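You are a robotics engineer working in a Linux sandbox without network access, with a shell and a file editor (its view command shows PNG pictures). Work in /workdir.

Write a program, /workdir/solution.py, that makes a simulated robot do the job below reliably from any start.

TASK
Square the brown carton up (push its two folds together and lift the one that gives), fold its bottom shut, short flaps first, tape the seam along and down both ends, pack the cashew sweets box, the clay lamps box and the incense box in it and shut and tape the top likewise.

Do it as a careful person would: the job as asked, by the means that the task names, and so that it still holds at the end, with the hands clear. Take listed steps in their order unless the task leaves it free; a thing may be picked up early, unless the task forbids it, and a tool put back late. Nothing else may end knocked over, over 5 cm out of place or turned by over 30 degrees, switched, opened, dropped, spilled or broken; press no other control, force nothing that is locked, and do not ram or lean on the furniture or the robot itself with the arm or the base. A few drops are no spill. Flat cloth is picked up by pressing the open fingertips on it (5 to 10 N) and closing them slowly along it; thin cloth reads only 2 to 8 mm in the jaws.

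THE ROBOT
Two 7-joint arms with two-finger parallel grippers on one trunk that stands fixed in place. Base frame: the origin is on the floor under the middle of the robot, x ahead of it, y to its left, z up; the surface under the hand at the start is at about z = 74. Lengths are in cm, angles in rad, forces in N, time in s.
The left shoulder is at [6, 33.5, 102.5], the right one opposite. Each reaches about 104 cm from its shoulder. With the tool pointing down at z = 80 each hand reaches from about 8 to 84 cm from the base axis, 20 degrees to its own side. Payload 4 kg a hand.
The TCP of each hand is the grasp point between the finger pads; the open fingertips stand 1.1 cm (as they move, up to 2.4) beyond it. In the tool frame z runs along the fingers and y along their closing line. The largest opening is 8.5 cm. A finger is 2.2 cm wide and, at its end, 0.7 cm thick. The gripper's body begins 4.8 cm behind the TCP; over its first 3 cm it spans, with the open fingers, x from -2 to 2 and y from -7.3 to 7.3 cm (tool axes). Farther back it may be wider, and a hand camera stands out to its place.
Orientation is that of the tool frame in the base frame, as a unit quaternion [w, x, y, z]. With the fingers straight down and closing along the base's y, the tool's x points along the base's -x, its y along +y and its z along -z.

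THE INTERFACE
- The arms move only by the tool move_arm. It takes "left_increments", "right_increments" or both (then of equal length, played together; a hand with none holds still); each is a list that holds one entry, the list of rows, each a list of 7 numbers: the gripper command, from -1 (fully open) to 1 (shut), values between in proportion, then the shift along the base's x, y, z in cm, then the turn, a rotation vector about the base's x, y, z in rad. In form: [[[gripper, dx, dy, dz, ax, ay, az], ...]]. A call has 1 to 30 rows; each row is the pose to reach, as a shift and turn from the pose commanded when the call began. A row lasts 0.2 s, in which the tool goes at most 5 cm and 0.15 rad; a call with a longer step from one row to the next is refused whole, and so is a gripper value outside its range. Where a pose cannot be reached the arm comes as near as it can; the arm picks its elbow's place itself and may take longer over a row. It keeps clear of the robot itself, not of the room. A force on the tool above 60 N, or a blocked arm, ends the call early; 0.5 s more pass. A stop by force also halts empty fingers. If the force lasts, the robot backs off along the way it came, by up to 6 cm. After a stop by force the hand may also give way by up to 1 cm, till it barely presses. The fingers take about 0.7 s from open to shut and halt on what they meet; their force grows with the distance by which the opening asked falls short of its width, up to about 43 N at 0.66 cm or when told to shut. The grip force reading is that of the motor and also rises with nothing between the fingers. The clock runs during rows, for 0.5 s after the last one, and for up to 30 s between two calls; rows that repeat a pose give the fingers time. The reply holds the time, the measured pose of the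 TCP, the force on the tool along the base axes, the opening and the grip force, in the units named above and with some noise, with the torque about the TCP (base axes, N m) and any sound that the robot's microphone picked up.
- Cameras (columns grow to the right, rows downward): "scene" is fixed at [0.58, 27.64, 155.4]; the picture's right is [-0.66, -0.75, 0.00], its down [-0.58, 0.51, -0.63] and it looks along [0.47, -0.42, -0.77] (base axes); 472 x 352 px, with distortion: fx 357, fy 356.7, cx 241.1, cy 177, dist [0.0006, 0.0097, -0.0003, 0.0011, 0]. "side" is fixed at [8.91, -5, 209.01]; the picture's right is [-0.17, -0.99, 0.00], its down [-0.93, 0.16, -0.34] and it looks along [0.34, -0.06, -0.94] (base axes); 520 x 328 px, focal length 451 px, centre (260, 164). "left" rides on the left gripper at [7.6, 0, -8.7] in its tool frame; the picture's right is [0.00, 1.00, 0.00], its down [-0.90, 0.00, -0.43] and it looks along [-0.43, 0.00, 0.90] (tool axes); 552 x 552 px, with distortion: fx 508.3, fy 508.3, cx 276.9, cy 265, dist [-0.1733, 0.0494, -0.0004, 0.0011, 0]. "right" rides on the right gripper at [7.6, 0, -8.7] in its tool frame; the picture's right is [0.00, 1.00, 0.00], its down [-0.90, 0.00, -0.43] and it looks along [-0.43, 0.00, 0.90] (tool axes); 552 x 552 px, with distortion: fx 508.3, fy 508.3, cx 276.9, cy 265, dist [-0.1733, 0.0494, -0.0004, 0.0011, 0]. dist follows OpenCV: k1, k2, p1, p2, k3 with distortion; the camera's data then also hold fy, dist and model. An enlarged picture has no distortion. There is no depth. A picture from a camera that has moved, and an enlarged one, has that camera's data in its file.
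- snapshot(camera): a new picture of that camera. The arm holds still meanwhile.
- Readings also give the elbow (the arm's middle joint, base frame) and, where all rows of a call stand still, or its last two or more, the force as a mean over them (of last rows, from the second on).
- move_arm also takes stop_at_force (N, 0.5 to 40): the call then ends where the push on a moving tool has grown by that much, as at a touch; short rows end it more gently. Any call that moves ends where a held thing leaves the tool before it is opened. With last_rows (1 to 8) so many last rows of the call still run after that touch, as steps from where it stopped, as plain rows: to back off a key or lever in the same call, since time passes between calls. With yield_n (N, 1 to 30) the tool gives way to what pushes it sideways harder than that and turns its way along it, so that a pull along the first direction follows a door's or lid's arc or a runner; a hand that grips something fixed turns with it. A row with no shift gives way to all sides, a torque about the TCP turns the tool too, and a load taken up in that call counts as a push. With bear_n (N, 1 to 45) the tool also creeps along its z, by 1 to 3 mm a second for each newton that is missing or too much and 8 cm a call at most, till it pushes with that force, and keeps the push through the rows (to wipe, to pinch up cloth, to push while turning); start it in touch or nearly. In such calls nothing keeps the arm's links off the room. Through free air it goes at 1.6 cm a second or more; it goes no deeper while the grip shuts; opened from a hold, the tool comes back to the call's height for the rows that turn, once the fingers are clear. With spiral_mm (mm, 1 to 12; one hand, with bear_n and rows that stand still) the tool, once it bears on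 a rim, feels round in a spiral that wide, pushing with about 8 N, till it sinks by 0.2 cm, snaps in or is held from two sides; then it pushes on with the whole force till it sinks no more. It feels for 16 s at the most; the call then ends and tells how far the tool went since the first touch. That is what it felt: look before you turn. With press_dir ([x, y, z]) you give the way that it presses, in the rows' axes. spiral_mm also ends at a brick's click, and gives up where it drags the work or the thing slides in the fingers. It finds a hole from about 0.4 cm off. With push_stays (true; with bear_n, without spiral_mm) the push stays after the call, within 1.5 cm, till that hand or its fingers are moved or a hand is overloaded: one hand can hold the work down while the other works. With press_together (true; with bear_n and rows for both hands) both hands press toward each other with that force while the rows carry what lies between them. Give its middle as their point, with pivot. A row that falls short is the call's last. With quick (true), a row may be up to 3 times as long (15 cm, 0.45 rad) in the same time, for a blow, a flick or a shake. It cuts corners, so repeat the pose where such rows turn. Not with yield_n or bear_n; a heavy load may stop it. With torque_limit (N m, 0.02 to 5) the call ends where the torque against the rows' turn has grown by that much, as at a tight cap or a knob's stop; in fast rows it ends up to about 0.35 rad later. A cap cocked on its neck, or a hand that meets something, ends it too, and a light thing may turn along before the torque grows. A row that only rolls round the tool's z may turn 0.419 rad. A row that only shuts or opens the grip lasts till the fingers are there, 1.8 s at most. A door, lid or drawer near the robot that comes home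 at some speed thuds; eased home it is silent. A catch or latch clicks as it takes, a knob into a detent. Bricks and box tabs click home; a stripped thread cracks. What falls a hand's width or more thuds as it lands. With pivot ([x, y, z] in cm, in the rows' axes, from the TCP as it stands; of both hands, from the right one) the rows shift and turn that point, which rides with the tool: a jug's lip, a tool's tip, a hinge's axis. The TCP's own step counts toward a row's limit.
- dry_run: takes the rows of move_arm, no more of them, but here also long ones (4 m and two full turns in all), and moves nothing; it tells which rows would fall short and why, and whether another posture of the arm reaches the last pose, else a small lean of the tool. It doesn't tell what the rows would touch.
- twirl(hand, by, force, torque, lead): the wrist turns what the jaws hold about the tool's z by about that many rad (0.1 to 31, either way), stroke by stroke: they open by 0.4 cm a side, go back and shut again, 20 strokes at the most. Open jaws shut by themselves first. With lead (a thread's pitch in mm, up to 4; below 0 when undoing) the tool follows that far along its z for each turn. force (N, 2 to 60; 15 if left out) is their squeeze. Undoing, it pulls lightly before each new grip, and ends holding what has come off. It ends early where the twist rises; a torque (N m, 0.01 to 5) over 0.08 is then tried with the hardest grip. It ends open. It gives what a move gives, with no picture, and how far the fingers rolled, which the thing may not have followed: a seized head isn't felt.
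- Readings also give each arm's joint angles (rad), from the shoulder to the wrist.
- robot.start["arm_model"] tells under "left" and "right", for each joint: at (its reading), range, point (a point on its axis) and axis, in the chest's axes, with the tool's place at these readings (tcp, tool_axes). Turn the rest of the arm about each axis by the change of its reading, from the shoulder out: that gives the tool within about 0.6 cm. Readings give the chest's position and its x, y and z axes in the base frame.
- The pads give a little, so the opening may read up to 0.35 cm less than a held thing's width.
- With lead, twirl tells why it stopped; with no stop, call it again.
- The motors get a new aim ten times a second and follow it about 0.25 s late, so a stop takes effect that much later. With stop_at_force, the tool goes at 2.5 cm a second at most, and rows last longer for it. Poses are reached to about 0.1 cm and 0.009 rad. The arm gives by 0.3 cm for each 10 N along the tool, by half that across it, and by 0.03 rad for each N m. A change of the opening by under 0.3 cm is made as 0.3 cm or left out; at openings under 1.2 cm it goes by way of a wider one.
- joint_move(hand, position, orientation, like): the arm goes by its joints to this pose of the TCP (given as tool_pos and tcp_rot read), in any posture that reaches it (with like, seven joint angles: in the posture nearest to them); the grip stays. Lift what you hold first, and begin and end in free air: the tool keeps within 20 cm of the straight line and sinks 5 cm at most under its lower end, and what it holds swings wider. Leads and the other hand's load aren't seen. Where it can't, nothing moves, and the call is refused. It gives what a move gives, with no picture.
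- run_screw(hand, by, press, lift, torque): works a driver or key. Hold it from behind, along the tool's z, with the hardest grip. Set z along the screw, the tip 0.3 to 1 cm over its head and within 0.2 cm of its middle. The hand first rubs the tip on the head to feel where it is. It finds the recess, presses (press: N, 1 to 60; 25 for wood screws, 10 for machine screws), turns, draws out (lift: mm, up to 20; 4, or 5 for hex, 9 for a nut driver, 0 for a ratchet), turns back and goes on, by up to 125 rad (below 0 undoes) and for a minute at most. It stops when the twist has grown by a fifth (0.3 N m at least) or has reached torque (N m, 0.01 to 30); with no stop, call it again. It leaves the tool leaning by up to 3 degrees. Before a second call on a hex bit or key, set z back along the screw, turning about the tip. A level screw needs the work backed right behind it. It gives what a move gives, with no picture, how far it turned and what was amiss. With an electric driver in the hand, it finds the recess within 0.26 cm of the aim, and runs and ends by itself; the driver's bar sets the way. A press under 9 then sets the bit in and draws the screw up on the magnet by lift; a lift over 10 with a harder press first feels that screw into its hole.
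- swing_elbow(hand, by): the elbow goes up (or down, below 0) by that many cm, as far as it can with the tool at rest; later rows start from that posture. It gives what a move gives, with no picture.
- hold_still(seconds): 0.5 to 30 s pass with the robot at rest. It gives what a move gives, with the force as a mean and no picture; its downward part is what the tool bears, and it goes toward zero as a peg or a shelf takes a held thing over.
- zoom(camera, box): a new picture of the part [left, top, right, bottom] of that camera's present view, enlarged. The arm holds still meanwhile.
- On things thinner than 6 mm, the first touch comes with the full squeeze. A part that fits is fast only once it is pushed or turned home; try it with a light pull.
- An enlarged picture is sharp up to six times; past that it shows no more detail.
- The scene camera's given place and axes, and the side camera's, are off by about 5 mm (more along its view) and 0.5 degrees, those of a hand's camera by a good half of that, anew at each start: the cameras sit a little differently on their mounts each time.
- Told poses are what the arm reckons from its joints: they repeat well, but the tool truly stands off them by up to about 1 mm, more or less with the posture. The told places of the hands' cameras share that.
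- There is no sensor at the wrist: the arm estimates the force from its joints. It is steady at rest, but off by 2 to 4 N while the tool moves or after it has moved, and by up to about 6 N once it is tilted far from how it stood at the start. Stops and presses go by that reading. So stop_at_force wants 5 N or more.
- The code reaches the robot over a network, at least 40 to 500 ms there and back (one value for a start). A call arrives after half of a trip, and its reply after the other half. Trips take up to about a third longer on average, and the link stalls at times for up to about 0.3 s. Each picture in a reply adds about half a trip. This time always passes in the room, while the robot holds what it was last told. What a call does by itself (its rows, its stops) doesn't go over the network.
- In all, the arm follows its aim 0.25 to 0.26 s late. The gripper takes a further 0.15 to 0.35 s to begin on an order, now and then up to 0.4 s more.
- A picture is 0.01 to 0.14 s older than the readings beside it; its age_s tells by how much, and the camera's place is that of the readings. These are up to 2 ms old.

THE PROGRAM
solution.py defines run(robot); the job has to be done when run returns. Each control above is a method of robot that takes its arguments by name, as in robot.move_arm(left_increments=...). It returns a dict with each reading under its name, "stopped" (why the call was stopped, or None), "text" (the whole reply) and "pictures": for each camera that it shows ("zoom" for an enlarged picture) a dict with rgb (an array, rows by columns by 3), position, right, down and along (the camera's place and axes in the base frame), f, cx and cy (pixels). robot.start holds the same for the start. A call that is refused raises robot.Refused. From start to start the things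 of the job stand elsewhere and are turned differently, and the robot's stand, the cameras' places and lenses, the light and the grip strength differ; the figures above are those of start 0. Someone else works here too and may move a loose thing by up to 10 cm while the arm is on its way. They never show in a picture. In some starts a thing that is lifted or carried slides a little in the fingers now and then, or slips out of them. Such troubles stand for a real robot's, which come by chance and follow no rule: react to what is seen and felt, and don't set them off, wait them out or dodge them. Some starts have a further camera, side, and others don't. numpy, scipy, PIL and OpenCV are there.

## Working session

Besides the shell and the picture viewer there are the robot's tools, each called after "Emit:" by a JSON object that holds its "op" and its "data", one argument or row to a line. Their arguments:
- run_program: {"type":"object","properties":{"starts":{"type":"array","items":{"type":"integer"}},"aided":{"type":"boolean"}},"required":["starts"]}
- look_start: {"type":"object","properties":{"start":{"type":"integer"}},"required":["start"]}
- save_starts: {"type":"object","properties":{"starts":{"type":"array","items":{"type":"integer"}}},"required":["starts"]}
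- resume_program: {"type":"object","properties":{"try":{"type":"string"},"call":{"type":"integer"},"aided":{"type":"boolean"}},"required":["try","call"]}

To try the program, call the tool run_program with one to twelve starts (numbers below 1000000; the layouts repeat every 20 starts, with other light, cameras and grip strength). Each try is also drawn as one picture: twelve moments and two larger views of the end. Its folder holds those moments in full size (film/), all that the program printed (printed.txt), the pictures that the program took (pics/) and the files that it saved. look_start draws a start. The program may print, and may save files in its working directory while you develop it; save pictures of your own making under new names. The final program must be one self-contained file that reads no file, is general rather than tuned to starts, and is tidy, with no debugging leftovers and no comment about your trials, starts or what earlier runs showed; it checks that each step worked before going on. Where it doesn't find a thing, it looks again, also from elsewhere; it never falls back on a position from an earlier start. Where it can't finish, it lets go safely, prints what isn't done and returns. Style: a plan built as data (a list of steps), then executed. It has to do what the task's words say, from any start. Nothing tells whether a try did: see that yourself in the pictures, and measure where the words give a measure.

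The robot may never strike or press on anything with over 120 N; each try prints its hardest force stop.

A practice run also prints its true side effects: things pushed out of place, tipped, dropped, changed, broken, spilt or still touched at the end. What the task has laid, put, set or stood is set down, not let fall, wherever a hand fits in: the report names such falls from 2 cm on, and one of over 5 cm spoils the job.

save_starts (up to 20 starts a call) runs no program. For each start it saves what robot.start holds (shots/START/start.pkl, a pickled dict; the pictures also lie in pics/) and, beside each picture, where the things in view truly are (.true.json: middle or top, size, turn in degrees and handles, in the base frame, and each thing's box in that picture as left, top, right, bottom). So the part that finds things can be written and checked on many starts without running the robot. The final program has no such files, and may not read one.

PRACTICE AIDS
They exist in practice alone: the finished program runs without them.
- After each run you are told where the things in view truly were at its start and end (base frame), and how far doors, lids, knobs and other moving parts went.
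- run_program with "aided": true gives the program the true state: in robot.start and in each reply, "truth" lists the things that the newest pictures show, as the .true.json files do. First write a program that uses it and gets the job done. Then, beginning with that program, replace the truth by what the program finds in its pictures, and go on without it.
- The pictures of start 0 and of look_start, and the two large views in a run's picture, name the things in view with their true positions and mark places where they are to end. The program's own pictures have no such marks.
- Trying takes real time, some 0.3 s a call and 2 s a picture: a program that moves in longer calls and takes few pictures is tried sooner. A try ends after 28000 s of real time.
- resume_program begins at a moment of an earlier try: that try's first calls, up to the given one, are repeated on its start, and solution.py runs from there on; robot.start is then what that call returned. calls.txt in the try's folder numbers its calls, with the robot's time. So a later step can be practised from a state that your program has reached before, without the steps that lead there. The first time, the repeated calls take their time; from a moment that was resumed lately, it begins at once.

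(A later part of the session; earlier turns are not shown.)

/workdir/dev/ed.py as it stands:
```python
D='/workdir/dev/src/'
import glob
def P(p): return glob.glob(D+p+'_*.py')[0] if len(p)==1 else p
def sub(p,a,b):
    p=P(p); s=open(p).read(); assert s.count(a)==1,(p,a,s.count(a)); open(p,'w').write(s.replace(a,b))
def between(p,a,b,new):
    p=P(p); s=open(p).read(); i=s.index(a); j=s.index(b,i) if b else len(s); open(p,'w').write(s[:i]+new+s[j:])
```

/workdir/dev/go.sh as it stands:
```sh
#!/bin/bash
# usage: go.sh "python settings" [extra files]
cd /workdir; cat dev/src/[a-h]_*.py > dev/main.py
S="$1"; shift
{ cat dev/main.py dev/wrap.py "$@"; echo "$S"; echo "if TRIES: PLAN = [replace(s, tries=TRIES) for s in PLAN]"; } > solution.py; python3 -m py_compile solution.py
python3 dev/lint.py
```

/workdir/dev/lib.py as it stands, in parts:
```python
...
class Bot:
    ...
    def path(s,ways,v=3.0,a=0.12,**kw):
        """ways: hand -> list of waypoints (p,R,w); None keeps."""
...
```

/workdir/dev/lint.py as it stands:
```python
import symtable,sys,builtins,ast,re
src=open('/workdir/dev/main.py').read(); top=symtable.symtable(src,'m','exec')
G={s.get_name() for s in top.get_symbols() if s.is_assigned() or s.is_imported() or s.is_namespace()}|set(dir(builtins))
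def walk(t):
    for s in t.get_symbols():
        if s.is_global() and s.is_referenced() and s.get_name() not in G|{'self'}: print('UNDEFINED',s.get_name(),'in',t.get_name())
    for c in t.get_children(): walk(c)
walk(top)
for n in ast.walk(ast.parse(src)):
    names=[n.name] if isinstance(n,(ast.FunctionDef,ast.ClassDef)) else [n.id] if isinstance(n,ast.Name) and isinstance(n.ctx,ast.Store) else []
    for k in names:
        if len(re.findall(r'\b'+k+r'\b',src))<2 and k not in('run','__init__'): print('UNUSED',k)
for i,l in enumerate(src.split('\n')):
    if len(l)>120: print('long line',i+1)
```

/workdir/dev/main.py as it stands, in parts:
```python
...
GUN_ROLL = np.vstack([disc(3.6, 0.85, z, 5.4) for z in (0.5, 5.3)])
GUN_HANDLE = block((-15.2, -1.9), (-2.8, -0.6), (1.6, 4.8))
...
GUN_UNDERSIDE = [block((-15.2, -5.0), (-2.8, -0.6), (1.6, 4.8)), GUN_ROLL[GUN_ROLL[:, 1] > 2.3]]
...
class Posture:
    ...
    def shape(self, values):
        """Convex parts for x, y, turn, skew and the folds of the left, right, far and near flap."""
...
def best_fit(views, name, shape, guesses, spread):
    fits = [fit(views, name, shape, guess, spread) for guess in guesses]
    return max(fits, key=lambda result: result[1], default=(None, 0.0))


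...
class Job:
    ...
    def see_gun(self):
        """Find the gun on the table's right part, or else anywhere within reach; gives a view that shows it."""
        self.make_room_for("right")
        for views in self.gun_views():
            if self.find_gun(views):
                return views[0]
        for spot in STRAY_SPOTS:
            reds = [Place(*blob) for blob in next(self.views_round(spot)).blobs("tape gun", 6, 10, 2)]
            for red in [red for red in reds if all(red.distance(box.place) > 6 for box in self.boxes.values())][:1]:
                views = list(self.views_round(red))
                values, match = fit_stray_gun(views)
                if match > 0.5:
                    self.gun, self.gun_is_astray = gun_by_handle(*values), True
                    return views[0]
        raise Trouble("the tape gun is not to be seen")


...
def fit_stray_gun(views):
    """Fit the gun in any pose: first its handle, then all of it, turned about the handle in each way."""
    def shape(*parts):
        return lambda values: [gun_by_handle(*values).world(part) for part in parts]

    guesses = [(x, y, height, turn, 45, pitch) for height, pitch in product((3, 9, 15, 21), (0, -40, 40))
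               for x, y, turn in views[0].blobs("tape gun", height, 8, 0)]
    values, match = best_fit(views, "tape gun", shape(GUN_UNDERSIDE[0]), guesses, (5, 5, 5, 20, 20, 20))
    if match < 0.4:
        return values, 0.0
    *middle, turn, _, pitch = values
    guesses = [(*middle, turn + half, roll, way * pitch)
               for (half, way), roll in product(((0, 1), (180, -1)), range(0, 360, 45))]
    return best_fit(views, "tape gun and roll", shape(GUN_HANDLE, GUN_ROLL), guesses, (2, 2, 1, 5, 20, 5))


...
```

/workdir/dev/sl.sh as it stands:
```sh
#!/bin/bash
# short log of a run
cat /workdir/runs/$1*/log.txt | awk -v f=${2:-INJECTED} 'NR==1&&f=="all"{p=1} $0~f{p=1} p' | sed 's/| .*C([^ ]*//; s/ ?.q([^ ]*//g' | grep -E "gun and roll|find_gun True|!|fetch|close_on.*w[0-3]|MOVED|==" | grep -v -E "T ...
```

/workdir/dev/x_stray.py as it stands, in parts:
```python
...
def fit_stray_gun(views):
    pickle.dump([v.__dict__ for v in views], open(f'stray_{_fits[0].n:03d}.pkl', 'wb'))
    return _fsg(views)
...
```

Emit:
{"op": "resume_program", "data": {
  "try": "096_start23",
  "call": 144,
  "aided": true
}}

```text
start 23: the program ran to its end; ended at 439 s after 80 calls; force stops 0; side effects: gift tape gun is still touched; picture: runs/103_start23/film.png
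truly, at the start (base frame, cm): brown carton middle [45.3, -13.4, 74.2], turned -116.0 degrees; cashew sweets box middle [30.7, 21.1, 75.7], turned 53.0 degrees; brown carton inside top [41.3, -11.4, 82.8], turned -116.0 degrees; clay lamps box middle [42.5, 15.7, 75.9], turned -79.0 degrees; incense box middle [60.7, 7.0, 75.2], turned -154.0 degrees; brown carton back top flap middle [46.2, -32.8, 75.2], turned to 0.0 degrees (shut 90.0, open 0.0); brown carton back wall middle [37.8, -28.6, 75.2], turned to 178.0 degrees (shut 90.0, open 0.0); brown carton front top flap middle [53.7, -17.5, 74.2], turned to 0.0 degrees (shut 90.0, open 0.0); brown carton left top flap middle [54.9, -14.2, 74.9], turned to 0.0 degrees (shut 90.0, open 0.0); brown carton left wall middle [46.8, -10.2, 74.9], turned to 2.0 degrees (shut 90.0, open 0.0); brown carton back bottom flap middle [29.4, -24.5, 75.2], turned to 0.0 degrees (shut 90.0, open 0.0); brown carton front bottom flap middle [36.9, -9.3, 74.2], turned to 0.0 degrees (shut 90.0, open 0.0); brown carton right bottom flap middle [28.2, -27.8, 74.5], turned to -0.0 degrees (shut 90.0, open 0.0); carton leaflet middle [77.3, -27.8, 87.3], turned -79.0 degrees; brown carton left bottom flap middle [38.7, -6.3, 74.9], turned to 0.0 degrees (shut 90.0, open 0.0); red tape gun middle [43.9, -55.6, 76.9], turned 10.0 degrees
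truly, at the end (base frame, cm): brown carton middle [41.5, -9.7, 87.6], turned -147.0 degrees; cashew sweets box middle [41.2, 34.1, 75.7], turned -90.0 degrees; brown carton inside top [46.2, -16.9, 92.1], turned -147.0 degrees; clay lamps box middle [51.7, 25.1, 75.9], turned -90.0 degrees; incense box middle [63.8, 19.0, 75.2], turned 90.0 degrees; red tape gun middle [51.3, -48.5, 94.1], turned 23.0 degrees; brown carton front bottom flap middle [43.3, -12.5, 95.4], turned to 51.8 degrees (shut 90.0, open 0.0); brown carton left bottom flap middle [52.8, -12.6, 92.5], turned to 87.4 degrees (shut 90.0, open 0.0); brown carton back wall middle [51.0, -24.2, 87.6], turned to 90.1 degrees (shut 90.0, open 0.0); brown carton back bottom flap middle [49.1, -21.4, 95.4], turned to 51.8 degrees (shut 90.0, open 0.0); brown carton right bottom flap middle [39.6, -21.2, 92.5], turned to 87.4 degrees (shut 90.0, open 0.0); brown carton right wall middle [36.0, -23.6, 87.6], turned to 89.9 degrees (shut 90.0, open 0.0); brown carton left wall middle [56.4, -10.3, 87.6], turned to 89.9 degrees (shut 90.0, open 0.0); brown carton back top flap middle [51.0, -24.2, 78.3], turned to 0.0 degrees (shut 90.0, open 0.0); brown carton right top flap middle [36.0, -23.6, 78.7], turned to -0.0 degrees (shut 90.0, open 0.0); brown carton left top flap middle [56.4, -10.3, 78.7], turned to 0.0 degrees (shut 90.0, open 0.0)
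truly, parts that move: brown carton back top flap turns from 90 (shut) to 0 (open) degrees: 0 at the start, 0 to 2.6 on the way, 0 at the end; brown carton back wall turns from 90 (shut) to 0 (open) degrees: 178 at the start, 45.4 to 178 on the way, 90.1 at the end; brown carton front top flap turns from 90 (shut) to 0 (open) degrees: 0 at the start, -1 to 2 on the way, 1.2 at the end; brown carton left top flap turns from 90 (shut) to 0 (open) degrees: 0 at the start, 0 to 0 on the way, 0 at the end; brown carton left wall turns from 90 (shut) to 0 (open) degrees: 2 at the start, 2 to 134.6 on the way, 89.9 at the end; brown carton back bottom flap turns from 90 (shut) to 0 (open) degrees: 0 at the start, -1.4 to 90.3 on the way, 51.8 at the end; brown carton front bottom flap turns from 90 (shut) to 0 (open) degrees: 0 at the start, -2.8 to 90.3 on the way, 51.8 at the end; brown carton right bottom flap turns from 90 (shut) to 0 (open) degrees: -0 at the start, -0 to 99.7 on the way, 87.4 at the end
/workdir/dev/st_096_start23.pkl
done to step 8, call 224, 438.3 s
```

Emit:
{"op": "resume_program", "data": {
  "try": "096_start25",
  "call": 143,
  "aided": true
}}

```text
start 25: the program ran to its end; ended at 407 s after 72 calls; force stops 0; side effects: gift tape gun is still touched; picture: runs/104_start25/film.png
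truly, at the start (base frame, cm): brown carton middle [40.8, -17.3, 74.2], turned -109.0 degrees; cashew sweets box middle [27.4, 13.7, 75.7], turned -60.0 degrees; brown carton inside top [36.6, -15.9, 82.8], turned -109.0 degrees; clay lamps box middle [37.4, 5.0, 75.9], turned -89.0 degrees; incense box middle [47.5, 12.6, 75.2], turned -105.0 degrees; brown carton back top flap middle [44.1, -36.5, 75.2], turned to 0.0 degrees (shut 90.0, open 0.0); brown carton back wall middle [35.2, -33.4, 75.2], turned to 178.0 degrees (shut 90.0, open 0.0); brown carton front top flap middle [49.7, -20.4, 74.2], turned to 0.0 degrees (shut 90.0, open 0.0); brown carton left top flap middle [50.4, -17.0, 74.9], turned to 0.0 degrees (shut 90.0, open 0.0); carton leaflet middle [69.5, -20.3, 87.3], turned -107.0 degrees; brown carton back bottom flap middle [26.3, -30.3, 75.2], turned to 0.0 degrees (shut 90.0, open 0.0); brown carton left wall middle [42.0, -14.0, 74.9], turned to 2.0 degrees (shut 90.0, open 0.0); brown carton left bottom flap middle [33.5, -11.1, 74.9], turned to 0.0 degrees (shut 90.0, open 0.0); brown carton front bottom flap middle [31.9, -14.3, 74.2], turned to 0.0 degrees (shut 90.0, open 0.0); red tape gun middle [38.9, -60.6, 76.9], turned 10.0 degrees
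truly, at the end (base frame, cm): brown carton middle [38.2, -10.3, 87.6], turned -148.0 degrees; cashew sweets box middle [43.8, 28.0, 75.7], turned 0.0 degrees; brown carton inside top [42.9, -17.7, 92.1], turned -148.0 degrees; clay lamps box middle [67.7, 17.5, 75.9], turned -90.0 degrees; incense box middle [58.8, 19.0, 75.2], turned -90.0 degrees; red tape gun middle [47.5, -48.9, 94.3], turned 18.0 degrees; brown carton back wall middle [47.4, -25.1, 87.6], turned to 90.5 degrees (shut 90.0, open 0.0); brown carton front bottom flap middle [40.0, -13.2, 95.4], turned to 52.2 degrees (shut 90.0, open 0.0); brown carton back bottom flap middle [45.6, -22.2, 95.4], turned to 52.2 degrees (shut 90.0, open 0.0); brown carton left bottom flap middle [49.5, -13.5, 92.5], turned to 87.7 degrees (shut 90.0, open 0.0); brown carton right bottom flap middle [36.2, -22.0, 92.5], turned to 87.8 degrees (shut 90.0, open 0.0); brown carton right wall middle [32.6, -24.3, 87.6], turned to 89.5 degrees (shut 90.0, open 0.0); brown carton back top flap middle [47.4, -25.0, 78.3], turned to 0.2 degrees (shut 90.0, open 0.0); brown carton left wall middle [53.1, -11.2, 87.6], turned to 89.5 degrees (shut 90.0, open 0.0); brown carton right top flap middle [32.5, -24.2, 78.7], turned to -0.0 degrees (shut 90.0, open 0.0); brown carton left top flap middle [53.1, -11.2, 78.7], turned to 0.6 degrees (shut 90.0, open 0.0)
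truly, parts that move: brown carton back top flap turns from 90 (shut) to 0 (open) degrees: 0 at the start, -0.2 to 3.1 on the way, 0.2 at the end; brown carton back wall turns from 90 (shut) to 0 (open) degrees: 178 at the start, 45 to 178 on the way, 90.5 at the end; brown carton front top flap turns from 90 (shut) to 0 (open) degrees: 0 at the start, -0.9 to 1.1 on the way, 1.1 at the end; brown carton left top flap turns from 90 (shut) to 0 (open) degrees: 0 at the start, 0 to 0.6 on the way, 0.6 at the end; brown carton back bottom flap turns from 90 (shut) to 0 (open) degrees: 0 at the start, -1.5 to 90.3 on the way, 52.2 at the end; brown carton left wall turns from 90 (shut) to 0 (open) degrees: 2 at the start, 2 to 135 on the way, 89.5 at the end; brown carton left bottom flap turns from 90 (shut) to 0 (open) degrees: 0 at the start, 0 to 94.7 on the way, 87.7 at the end; brown carton front bottom flap turns from 90 (shut) to 0 (open) degrees: 0 at the start, -3.4 to 90.3 on the way, 52.2 at the end
/workdir/dev/st_096_start25.pkl
done to step 8, call 215, 406.4 s
```

```bash
cd /workdir; grep -E "INJECTED|MOVED" runs/096_start22/log.txt | tail -8 | cut -c1-160; dev/sl.sh 102 all | head -20; grep -E "^ *fit" runs/102_start22/log.txt | grep -v None | head
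```

```text
   INJECTED drop 0.8 10
== 8 take the tape gun for the bottom
      fit tape gun and roll (84.7,13.0,1.2,7.6,62.7,60.2) 0.32
      fit tape gun and roll (85.6,13.6,1.5,2.4,58.0,64.7) 0.30
      fit tape gun (88.3,13.6,1.2,-172.5,32.0,-64.7) 0.56
      fit tape gun and roll (84.7,13.0,1.2,7.6,62.7,60.2) 0.32
      fit tape gun (88.6,13.6,0.8,-174.8,35.8,-65.9) 0.52
      fit tape gun and roll (85.6,13.6,1.5,2.4,58.0,64.7) 0.30
```

View /workdir/runs/102_start22/film.png

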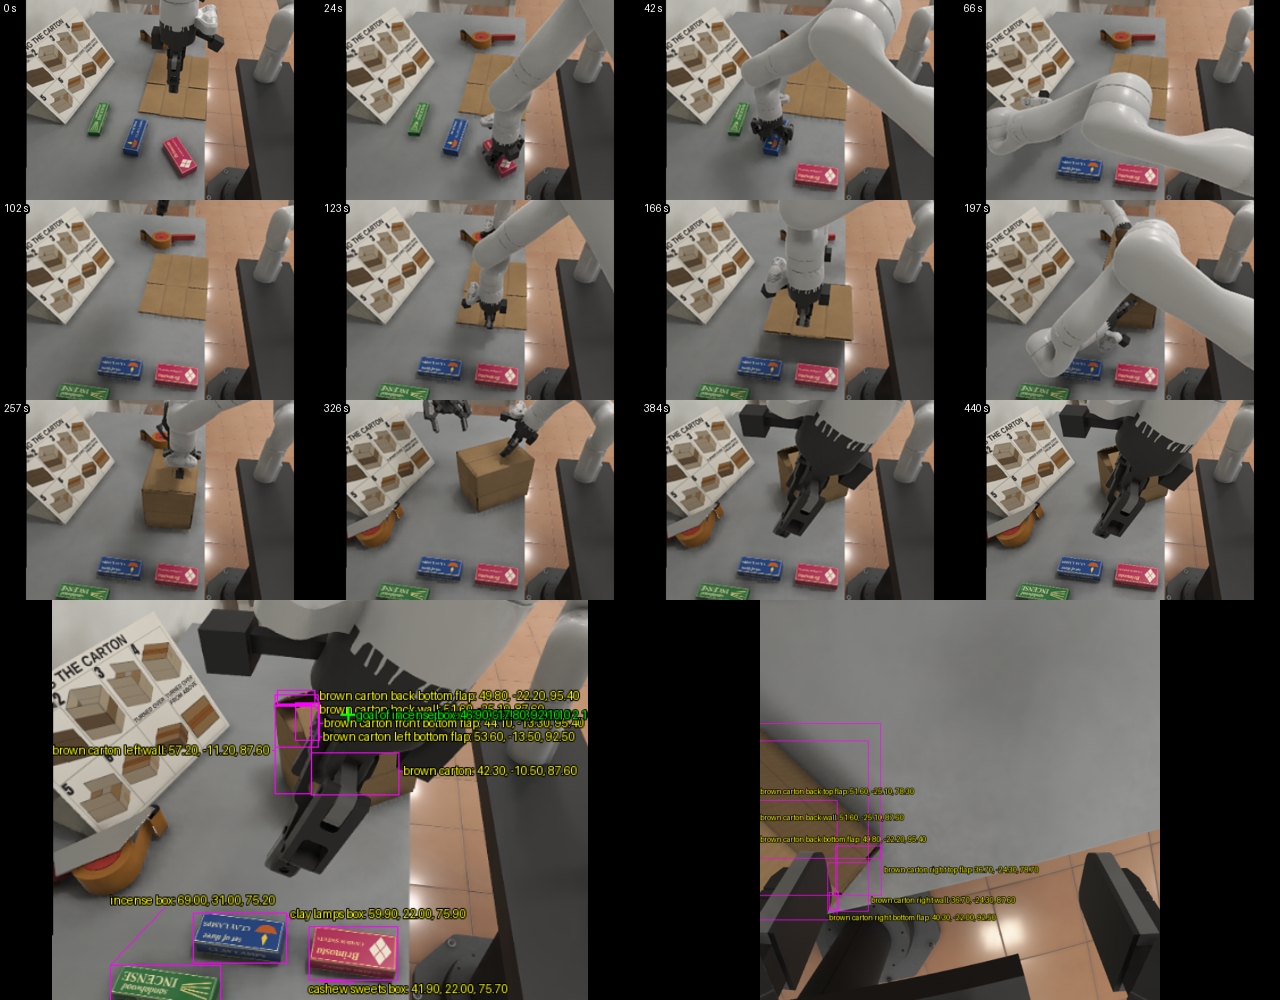

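Emit:
{"op": "resume_program", "data": {
  "try": "096_start39",
  "call": 144,
  "aided": true
}}

```text
start 39: the program ran to its end; ended at 435 s after 96 calls; force stops 0; side effects: gift tape gun is still touched; picture: runs/105_start39/film.png
truly, at the start (base frame, cm): brown carton middle [39.3, -16.3, 74.2], turned -118.0 degrees; cashew sweets box middle [25.4, 13.4, 75.7], turned -33.0 degrees; brown carton inside top [35.3, -14.2, 82.8], turned -118.0 degrees; clay lamps box middle [37.4, 17.6, 75.9], turned -96.0 degrees; incense box middle [50.4, 8.5, 75.2], turned -42.0 degrees; brown carton back top flap middle [39.4, -35.7, 75.2], turned to 0.0 degrees (shut 90.0, open 0.0); carton leaflet middle [70.9, -24.7, 87.3], turned -95.0 degrees; brown carton front top flap middle [47.5, -20.8, 74.2], turned to 0.0 degrees (shut 90.0, open 0.0); brown carton left top flap middle [48.8, -17.5, 74.9], turned to 0.0 degrees (shut 90.0, open 0.0); brown carton back wall middle [31.1, -31.2, 75.2], turned to 178.0 degrees (shut 90.0, open 0.0); red tape gun middle [38.9, -55.6, 76.9], turned 10.0 degrees; brown carton left wall middle [40.9, -13.2, 74.9], turned to 2.0 degrees (shut 90.0, open 0.0); brown carton back bottom flap middle [22.9, -26.7, 75.2], turned to 0.0 degrees (shut 90.0, open 0.0); brown carton front bottom flap middle [31.0, -11.8, 74.2], turned to 0.0 degrees (shut 90.0, open 0.0); brown carton left bottom flap middle [33.0, -8.9, 74.9], turned to 0.0 degrees (shut 90.0, open 0.0)
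truly, at the end (base frame, cm): brown carton middle [38.2, -10.8, 87.6], turned -145.0 degrees; cashew sweets box middle [43.8, 32.6, 75.7], turned 0.0 degrees; brown carton inside top [43.2, -17.9, 92.1], turned -145.0 degrees; clay lamps box middle [42.4, 22.0, 75.9], turned -1.0 degrees; incense box middle [56.3, 22.2, 75.2], turned -115.0 degrees; red tape gun middle [47.3, -48.7, 94.2], turned 24.0 degrees; brown carton front bottom flap middle [40.1, -13.5, 95.5], turned to 50.5 degrees (shut 90.0, open 0.0); brown carton left bottom flap middle [49.7, -13.4, 92.5], turned to 87.3 degrees (shut 90.0, open 0.0); brown carton right bottom flap middle [36.7, -22.4, 92.5], turned to 87.3 degrees (shut 90.0, open 0.0); brown carton back bottom flap middle [46.2, -22.3, 95.5], turned to 50.4 degrees (shut 90.0, open 0.0); brown carton left wall middle [53.2, -11.0, 87.6], turned to 89.9 degrees (shut 90.0, open 0.0); brown carton right wall middle [33.2, -24.9, 87.6], turned to 89.9 degrees (shut 90.0, open 0.0); brown carton front top flap middle [38.3, -10.8, 78.3], turned to 0.6 degrees (shut 90.0, open 0.0); brown carton back wall middle [48.1, -25.1, 87.6], turned to 90.1 degrees (shut 90.0, open 0.0); brown carton left top flap middle [53.2, -11.0, 78.7], turned to -0.6 degrees (shut 90.0, open 0.0); brown carton right top flap middle [33.2, -24.9, 78.7], turned to -0.0 degrees (shut 90.0, open 0.0)
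truly, parts that move: brown carton back top flap turns from 90 (shut) to 0 (open) degrees: 0 at the start, 0 to 2.9 on the way, 0.2 at the end; brown carton front top flap turns from 90 (shut) to 0 (open) degrees: 0 at the start, -0.9 to 4.1 on the way, 0.6 at the end; brown carton left top flap turns from 90 (shut) to 0 (open) degrees: 0 at the start, -0.6 to 0 on the way, -0.6 at the end; brown carton back wall turns from 90 (shut) to 0 (open) degrees: 178 at the start, 45.6 to 178 on the way, 90.1 at the end; brown carton left wall turns from 90 (shut) to 0 (open) degrees: 2 at the start, 2 to 134.4 on the way, 89.9 at the end; brown carton back bottom flap turns from 90 (shut) to 0 (open) degrees: 0 at the start, -1.5 to 90.3 on the way, 50.4 at the end; brown carton front bottom flap turns from 90 (shut) to 0 (open) degrees: 0 at the start, 0 to 90.3 on the way, 50.5 at the end; brown carton left bottom flap turns from 90 (shut) to 0 (open) degrees: 0 at the start, 0 to 90 on the way, 87.3 at the end
/workdir/dev/st_096_start39.pkl
done to step 8, call 240, 434.4 s
```

Emit:
{"op": "resume_program", "data": {
  "try": "096_start21",
  "call": 144,
  "aided": true
}}

```text
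start 21: the program ran to its end; ended at 376 s after 86 calls; force stops 0; side effects: none; picture: runs/106_start21/film.png
truly, at the start (base frame, cm): brown carton middle [40.1, -16.2, 74.2], turned -65.0 degrees; cashew sweets box middle [32.2, 14.6, 75.7], turned -78.0 degrees; brown carton inside top [36.0, -18.1, 82.8], turned -65.0 degrees; clay lamps box middle [43.4, 11.9, 75.9], turned -61.0 degrees; incense box middle [56.7, 13.3, 75.2], turned -124.0 degrees; brown carton back wall middle [47.2, -31.7, 75.2], turned to 178.0 degrees (shut 90.0, open 0.0); brown carton back top flap middle [55.7, -27.8, 75.2], turned to 0.0 degrees (shut 90.0, open 0.0); brown carton front top flap middle [48.6, -12.3, 74.2], turned to 0.0 degrees (shut 90.0, open 0.0); brown carton back bottom flap middle [38.7, -35.6, 75.2], turned to 0.0 degrees (shut 90.0, open 0.0); brown carton left wall middle [38.6, -13.0, 74.9], turned to 2.0 degrees (shut 90.0, open 0.0); brown carton left top flap middle [46.8, -9.3, 74.9], turned to 0.0 degrees (shut 90.0, open 0.0); carton leaflet middle [75.9, -23.0, 87.3], turned -78.0 degrees; brown carton front bottom flap middle [31.6, -20.1, 74.2], turned to 0.0 degrees (shut 90.0, open 0.0); brown carton left bottom flap middle [30.5, -16.8, 74.9], turned to 0.0 degrees (shut 90.0, open 0.0); red tape gun middle [43.9, -55.6, 76.9], turned 10.0 degrees
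truly, at the end (base frame, cm): brown carton middle [42.5, -10.3, 87.6], turned -148.0 degrees; cashew sweets box middle [42.7, 26.5, 75.7], turned 0.0 degrees; brown carton inside top [47.1, -17.7, 92.1], turned -148.0 degrees; clay lamps box middle [60.9, 29.5, 75.9], turned 0.0 degrees; incense box middle [62.4, 20.5, 75.2], turned -180.0 degrees; brown carton back bottom flap middle [49.9, -22.2, 95.4], turned to 52.1 degrees (shut 90.0, open 0.0); brown carton right bottom flap middle [40.4, -21.9, 92.5], turned to 87.7 degrees (shut 90.0, open 0.0); brown carton back wall middle [51.7, -25.0, 87.6], turned to 90.3 degrees (shut 90.0, open 0.0); brown carton right wall middle [36.8, -24.2, 87.6], turned to 89.7 degrees (shut 90.0, open 0.0); brown carton front bottom flap middle [44.3, -13.2, 95.4], turned to 52.0 degrees (shut 90.0, open 0.0); brown carton left bottom flap middle [53.7, -13.5, 92.5], turned to 87.6 degrees (shut 90.0, open 0.0); red tape gun middle [57.7, -25.2, 80.3], turned -145.0 degrees; brown carton back top flap middle [51.7, -25.0, 78.3], turned to 0.1 degrees (shut 90.0, open 0.0); brown carton right top flap middle [36.8, -24.2, 78.7], turned to 0.0 degrees (shut 90.0, open 0.0); brown carton left wall middle [57.4, -11.2, 87.6], turned to 89.7 degrees (shut 90.0, open 0.0)
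truly, parts that move: brown carton back wall turns from 90 (shut) to 0 (open) degrees: 178 at the start, 45.1 to 178 on the way, 90.3 at the end; brown carton back top flap turns from 90 (shut) to 0 (open) degrees: 0 at the start, -0.3 to 2.8 on the way, 0.1 at the end; brown carton front top flap turns from 90 (shut) to 0 (open) degrees: 0 at the start, -0.2 to 4.8 on the way, 1.5 at the end; brown carton back bottom flap turns from 90 (shut) to 0 (open) degrees: 0 at the start, -1.4 to 90.3 on the way, 52.1 at the end; brown carton left wall turns from 90 (shut) to 0 (open) degrees: 2 at the start, 2 to 134.9 on the way, 89.7 at the end; brown carton left top flap turns from 90 (shut) to 0 (open) degrees: 0 at the start, 0 to 0 on the way, -0 at the end; brown carton front bottom flap turns from 90 (shut) to 0 (open) degrees: 0 at the start, -0.6 to 90.3 on the way, 52 at the end; brown carton left bottom flap turns from 90 (shut) to 0 (open) degrees: 0 at the start, 0 to 90 on the way, 87.6 at the end
/workdir/dev/st_096_start21.pkl
take the tape gun for the bottom: the tape gun is not to be seen
take the tape gun for the bottom: the tape gun is not to be seen
FAILED step 8 take the tape gun for the bottom at call 230, 375.4 s
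```

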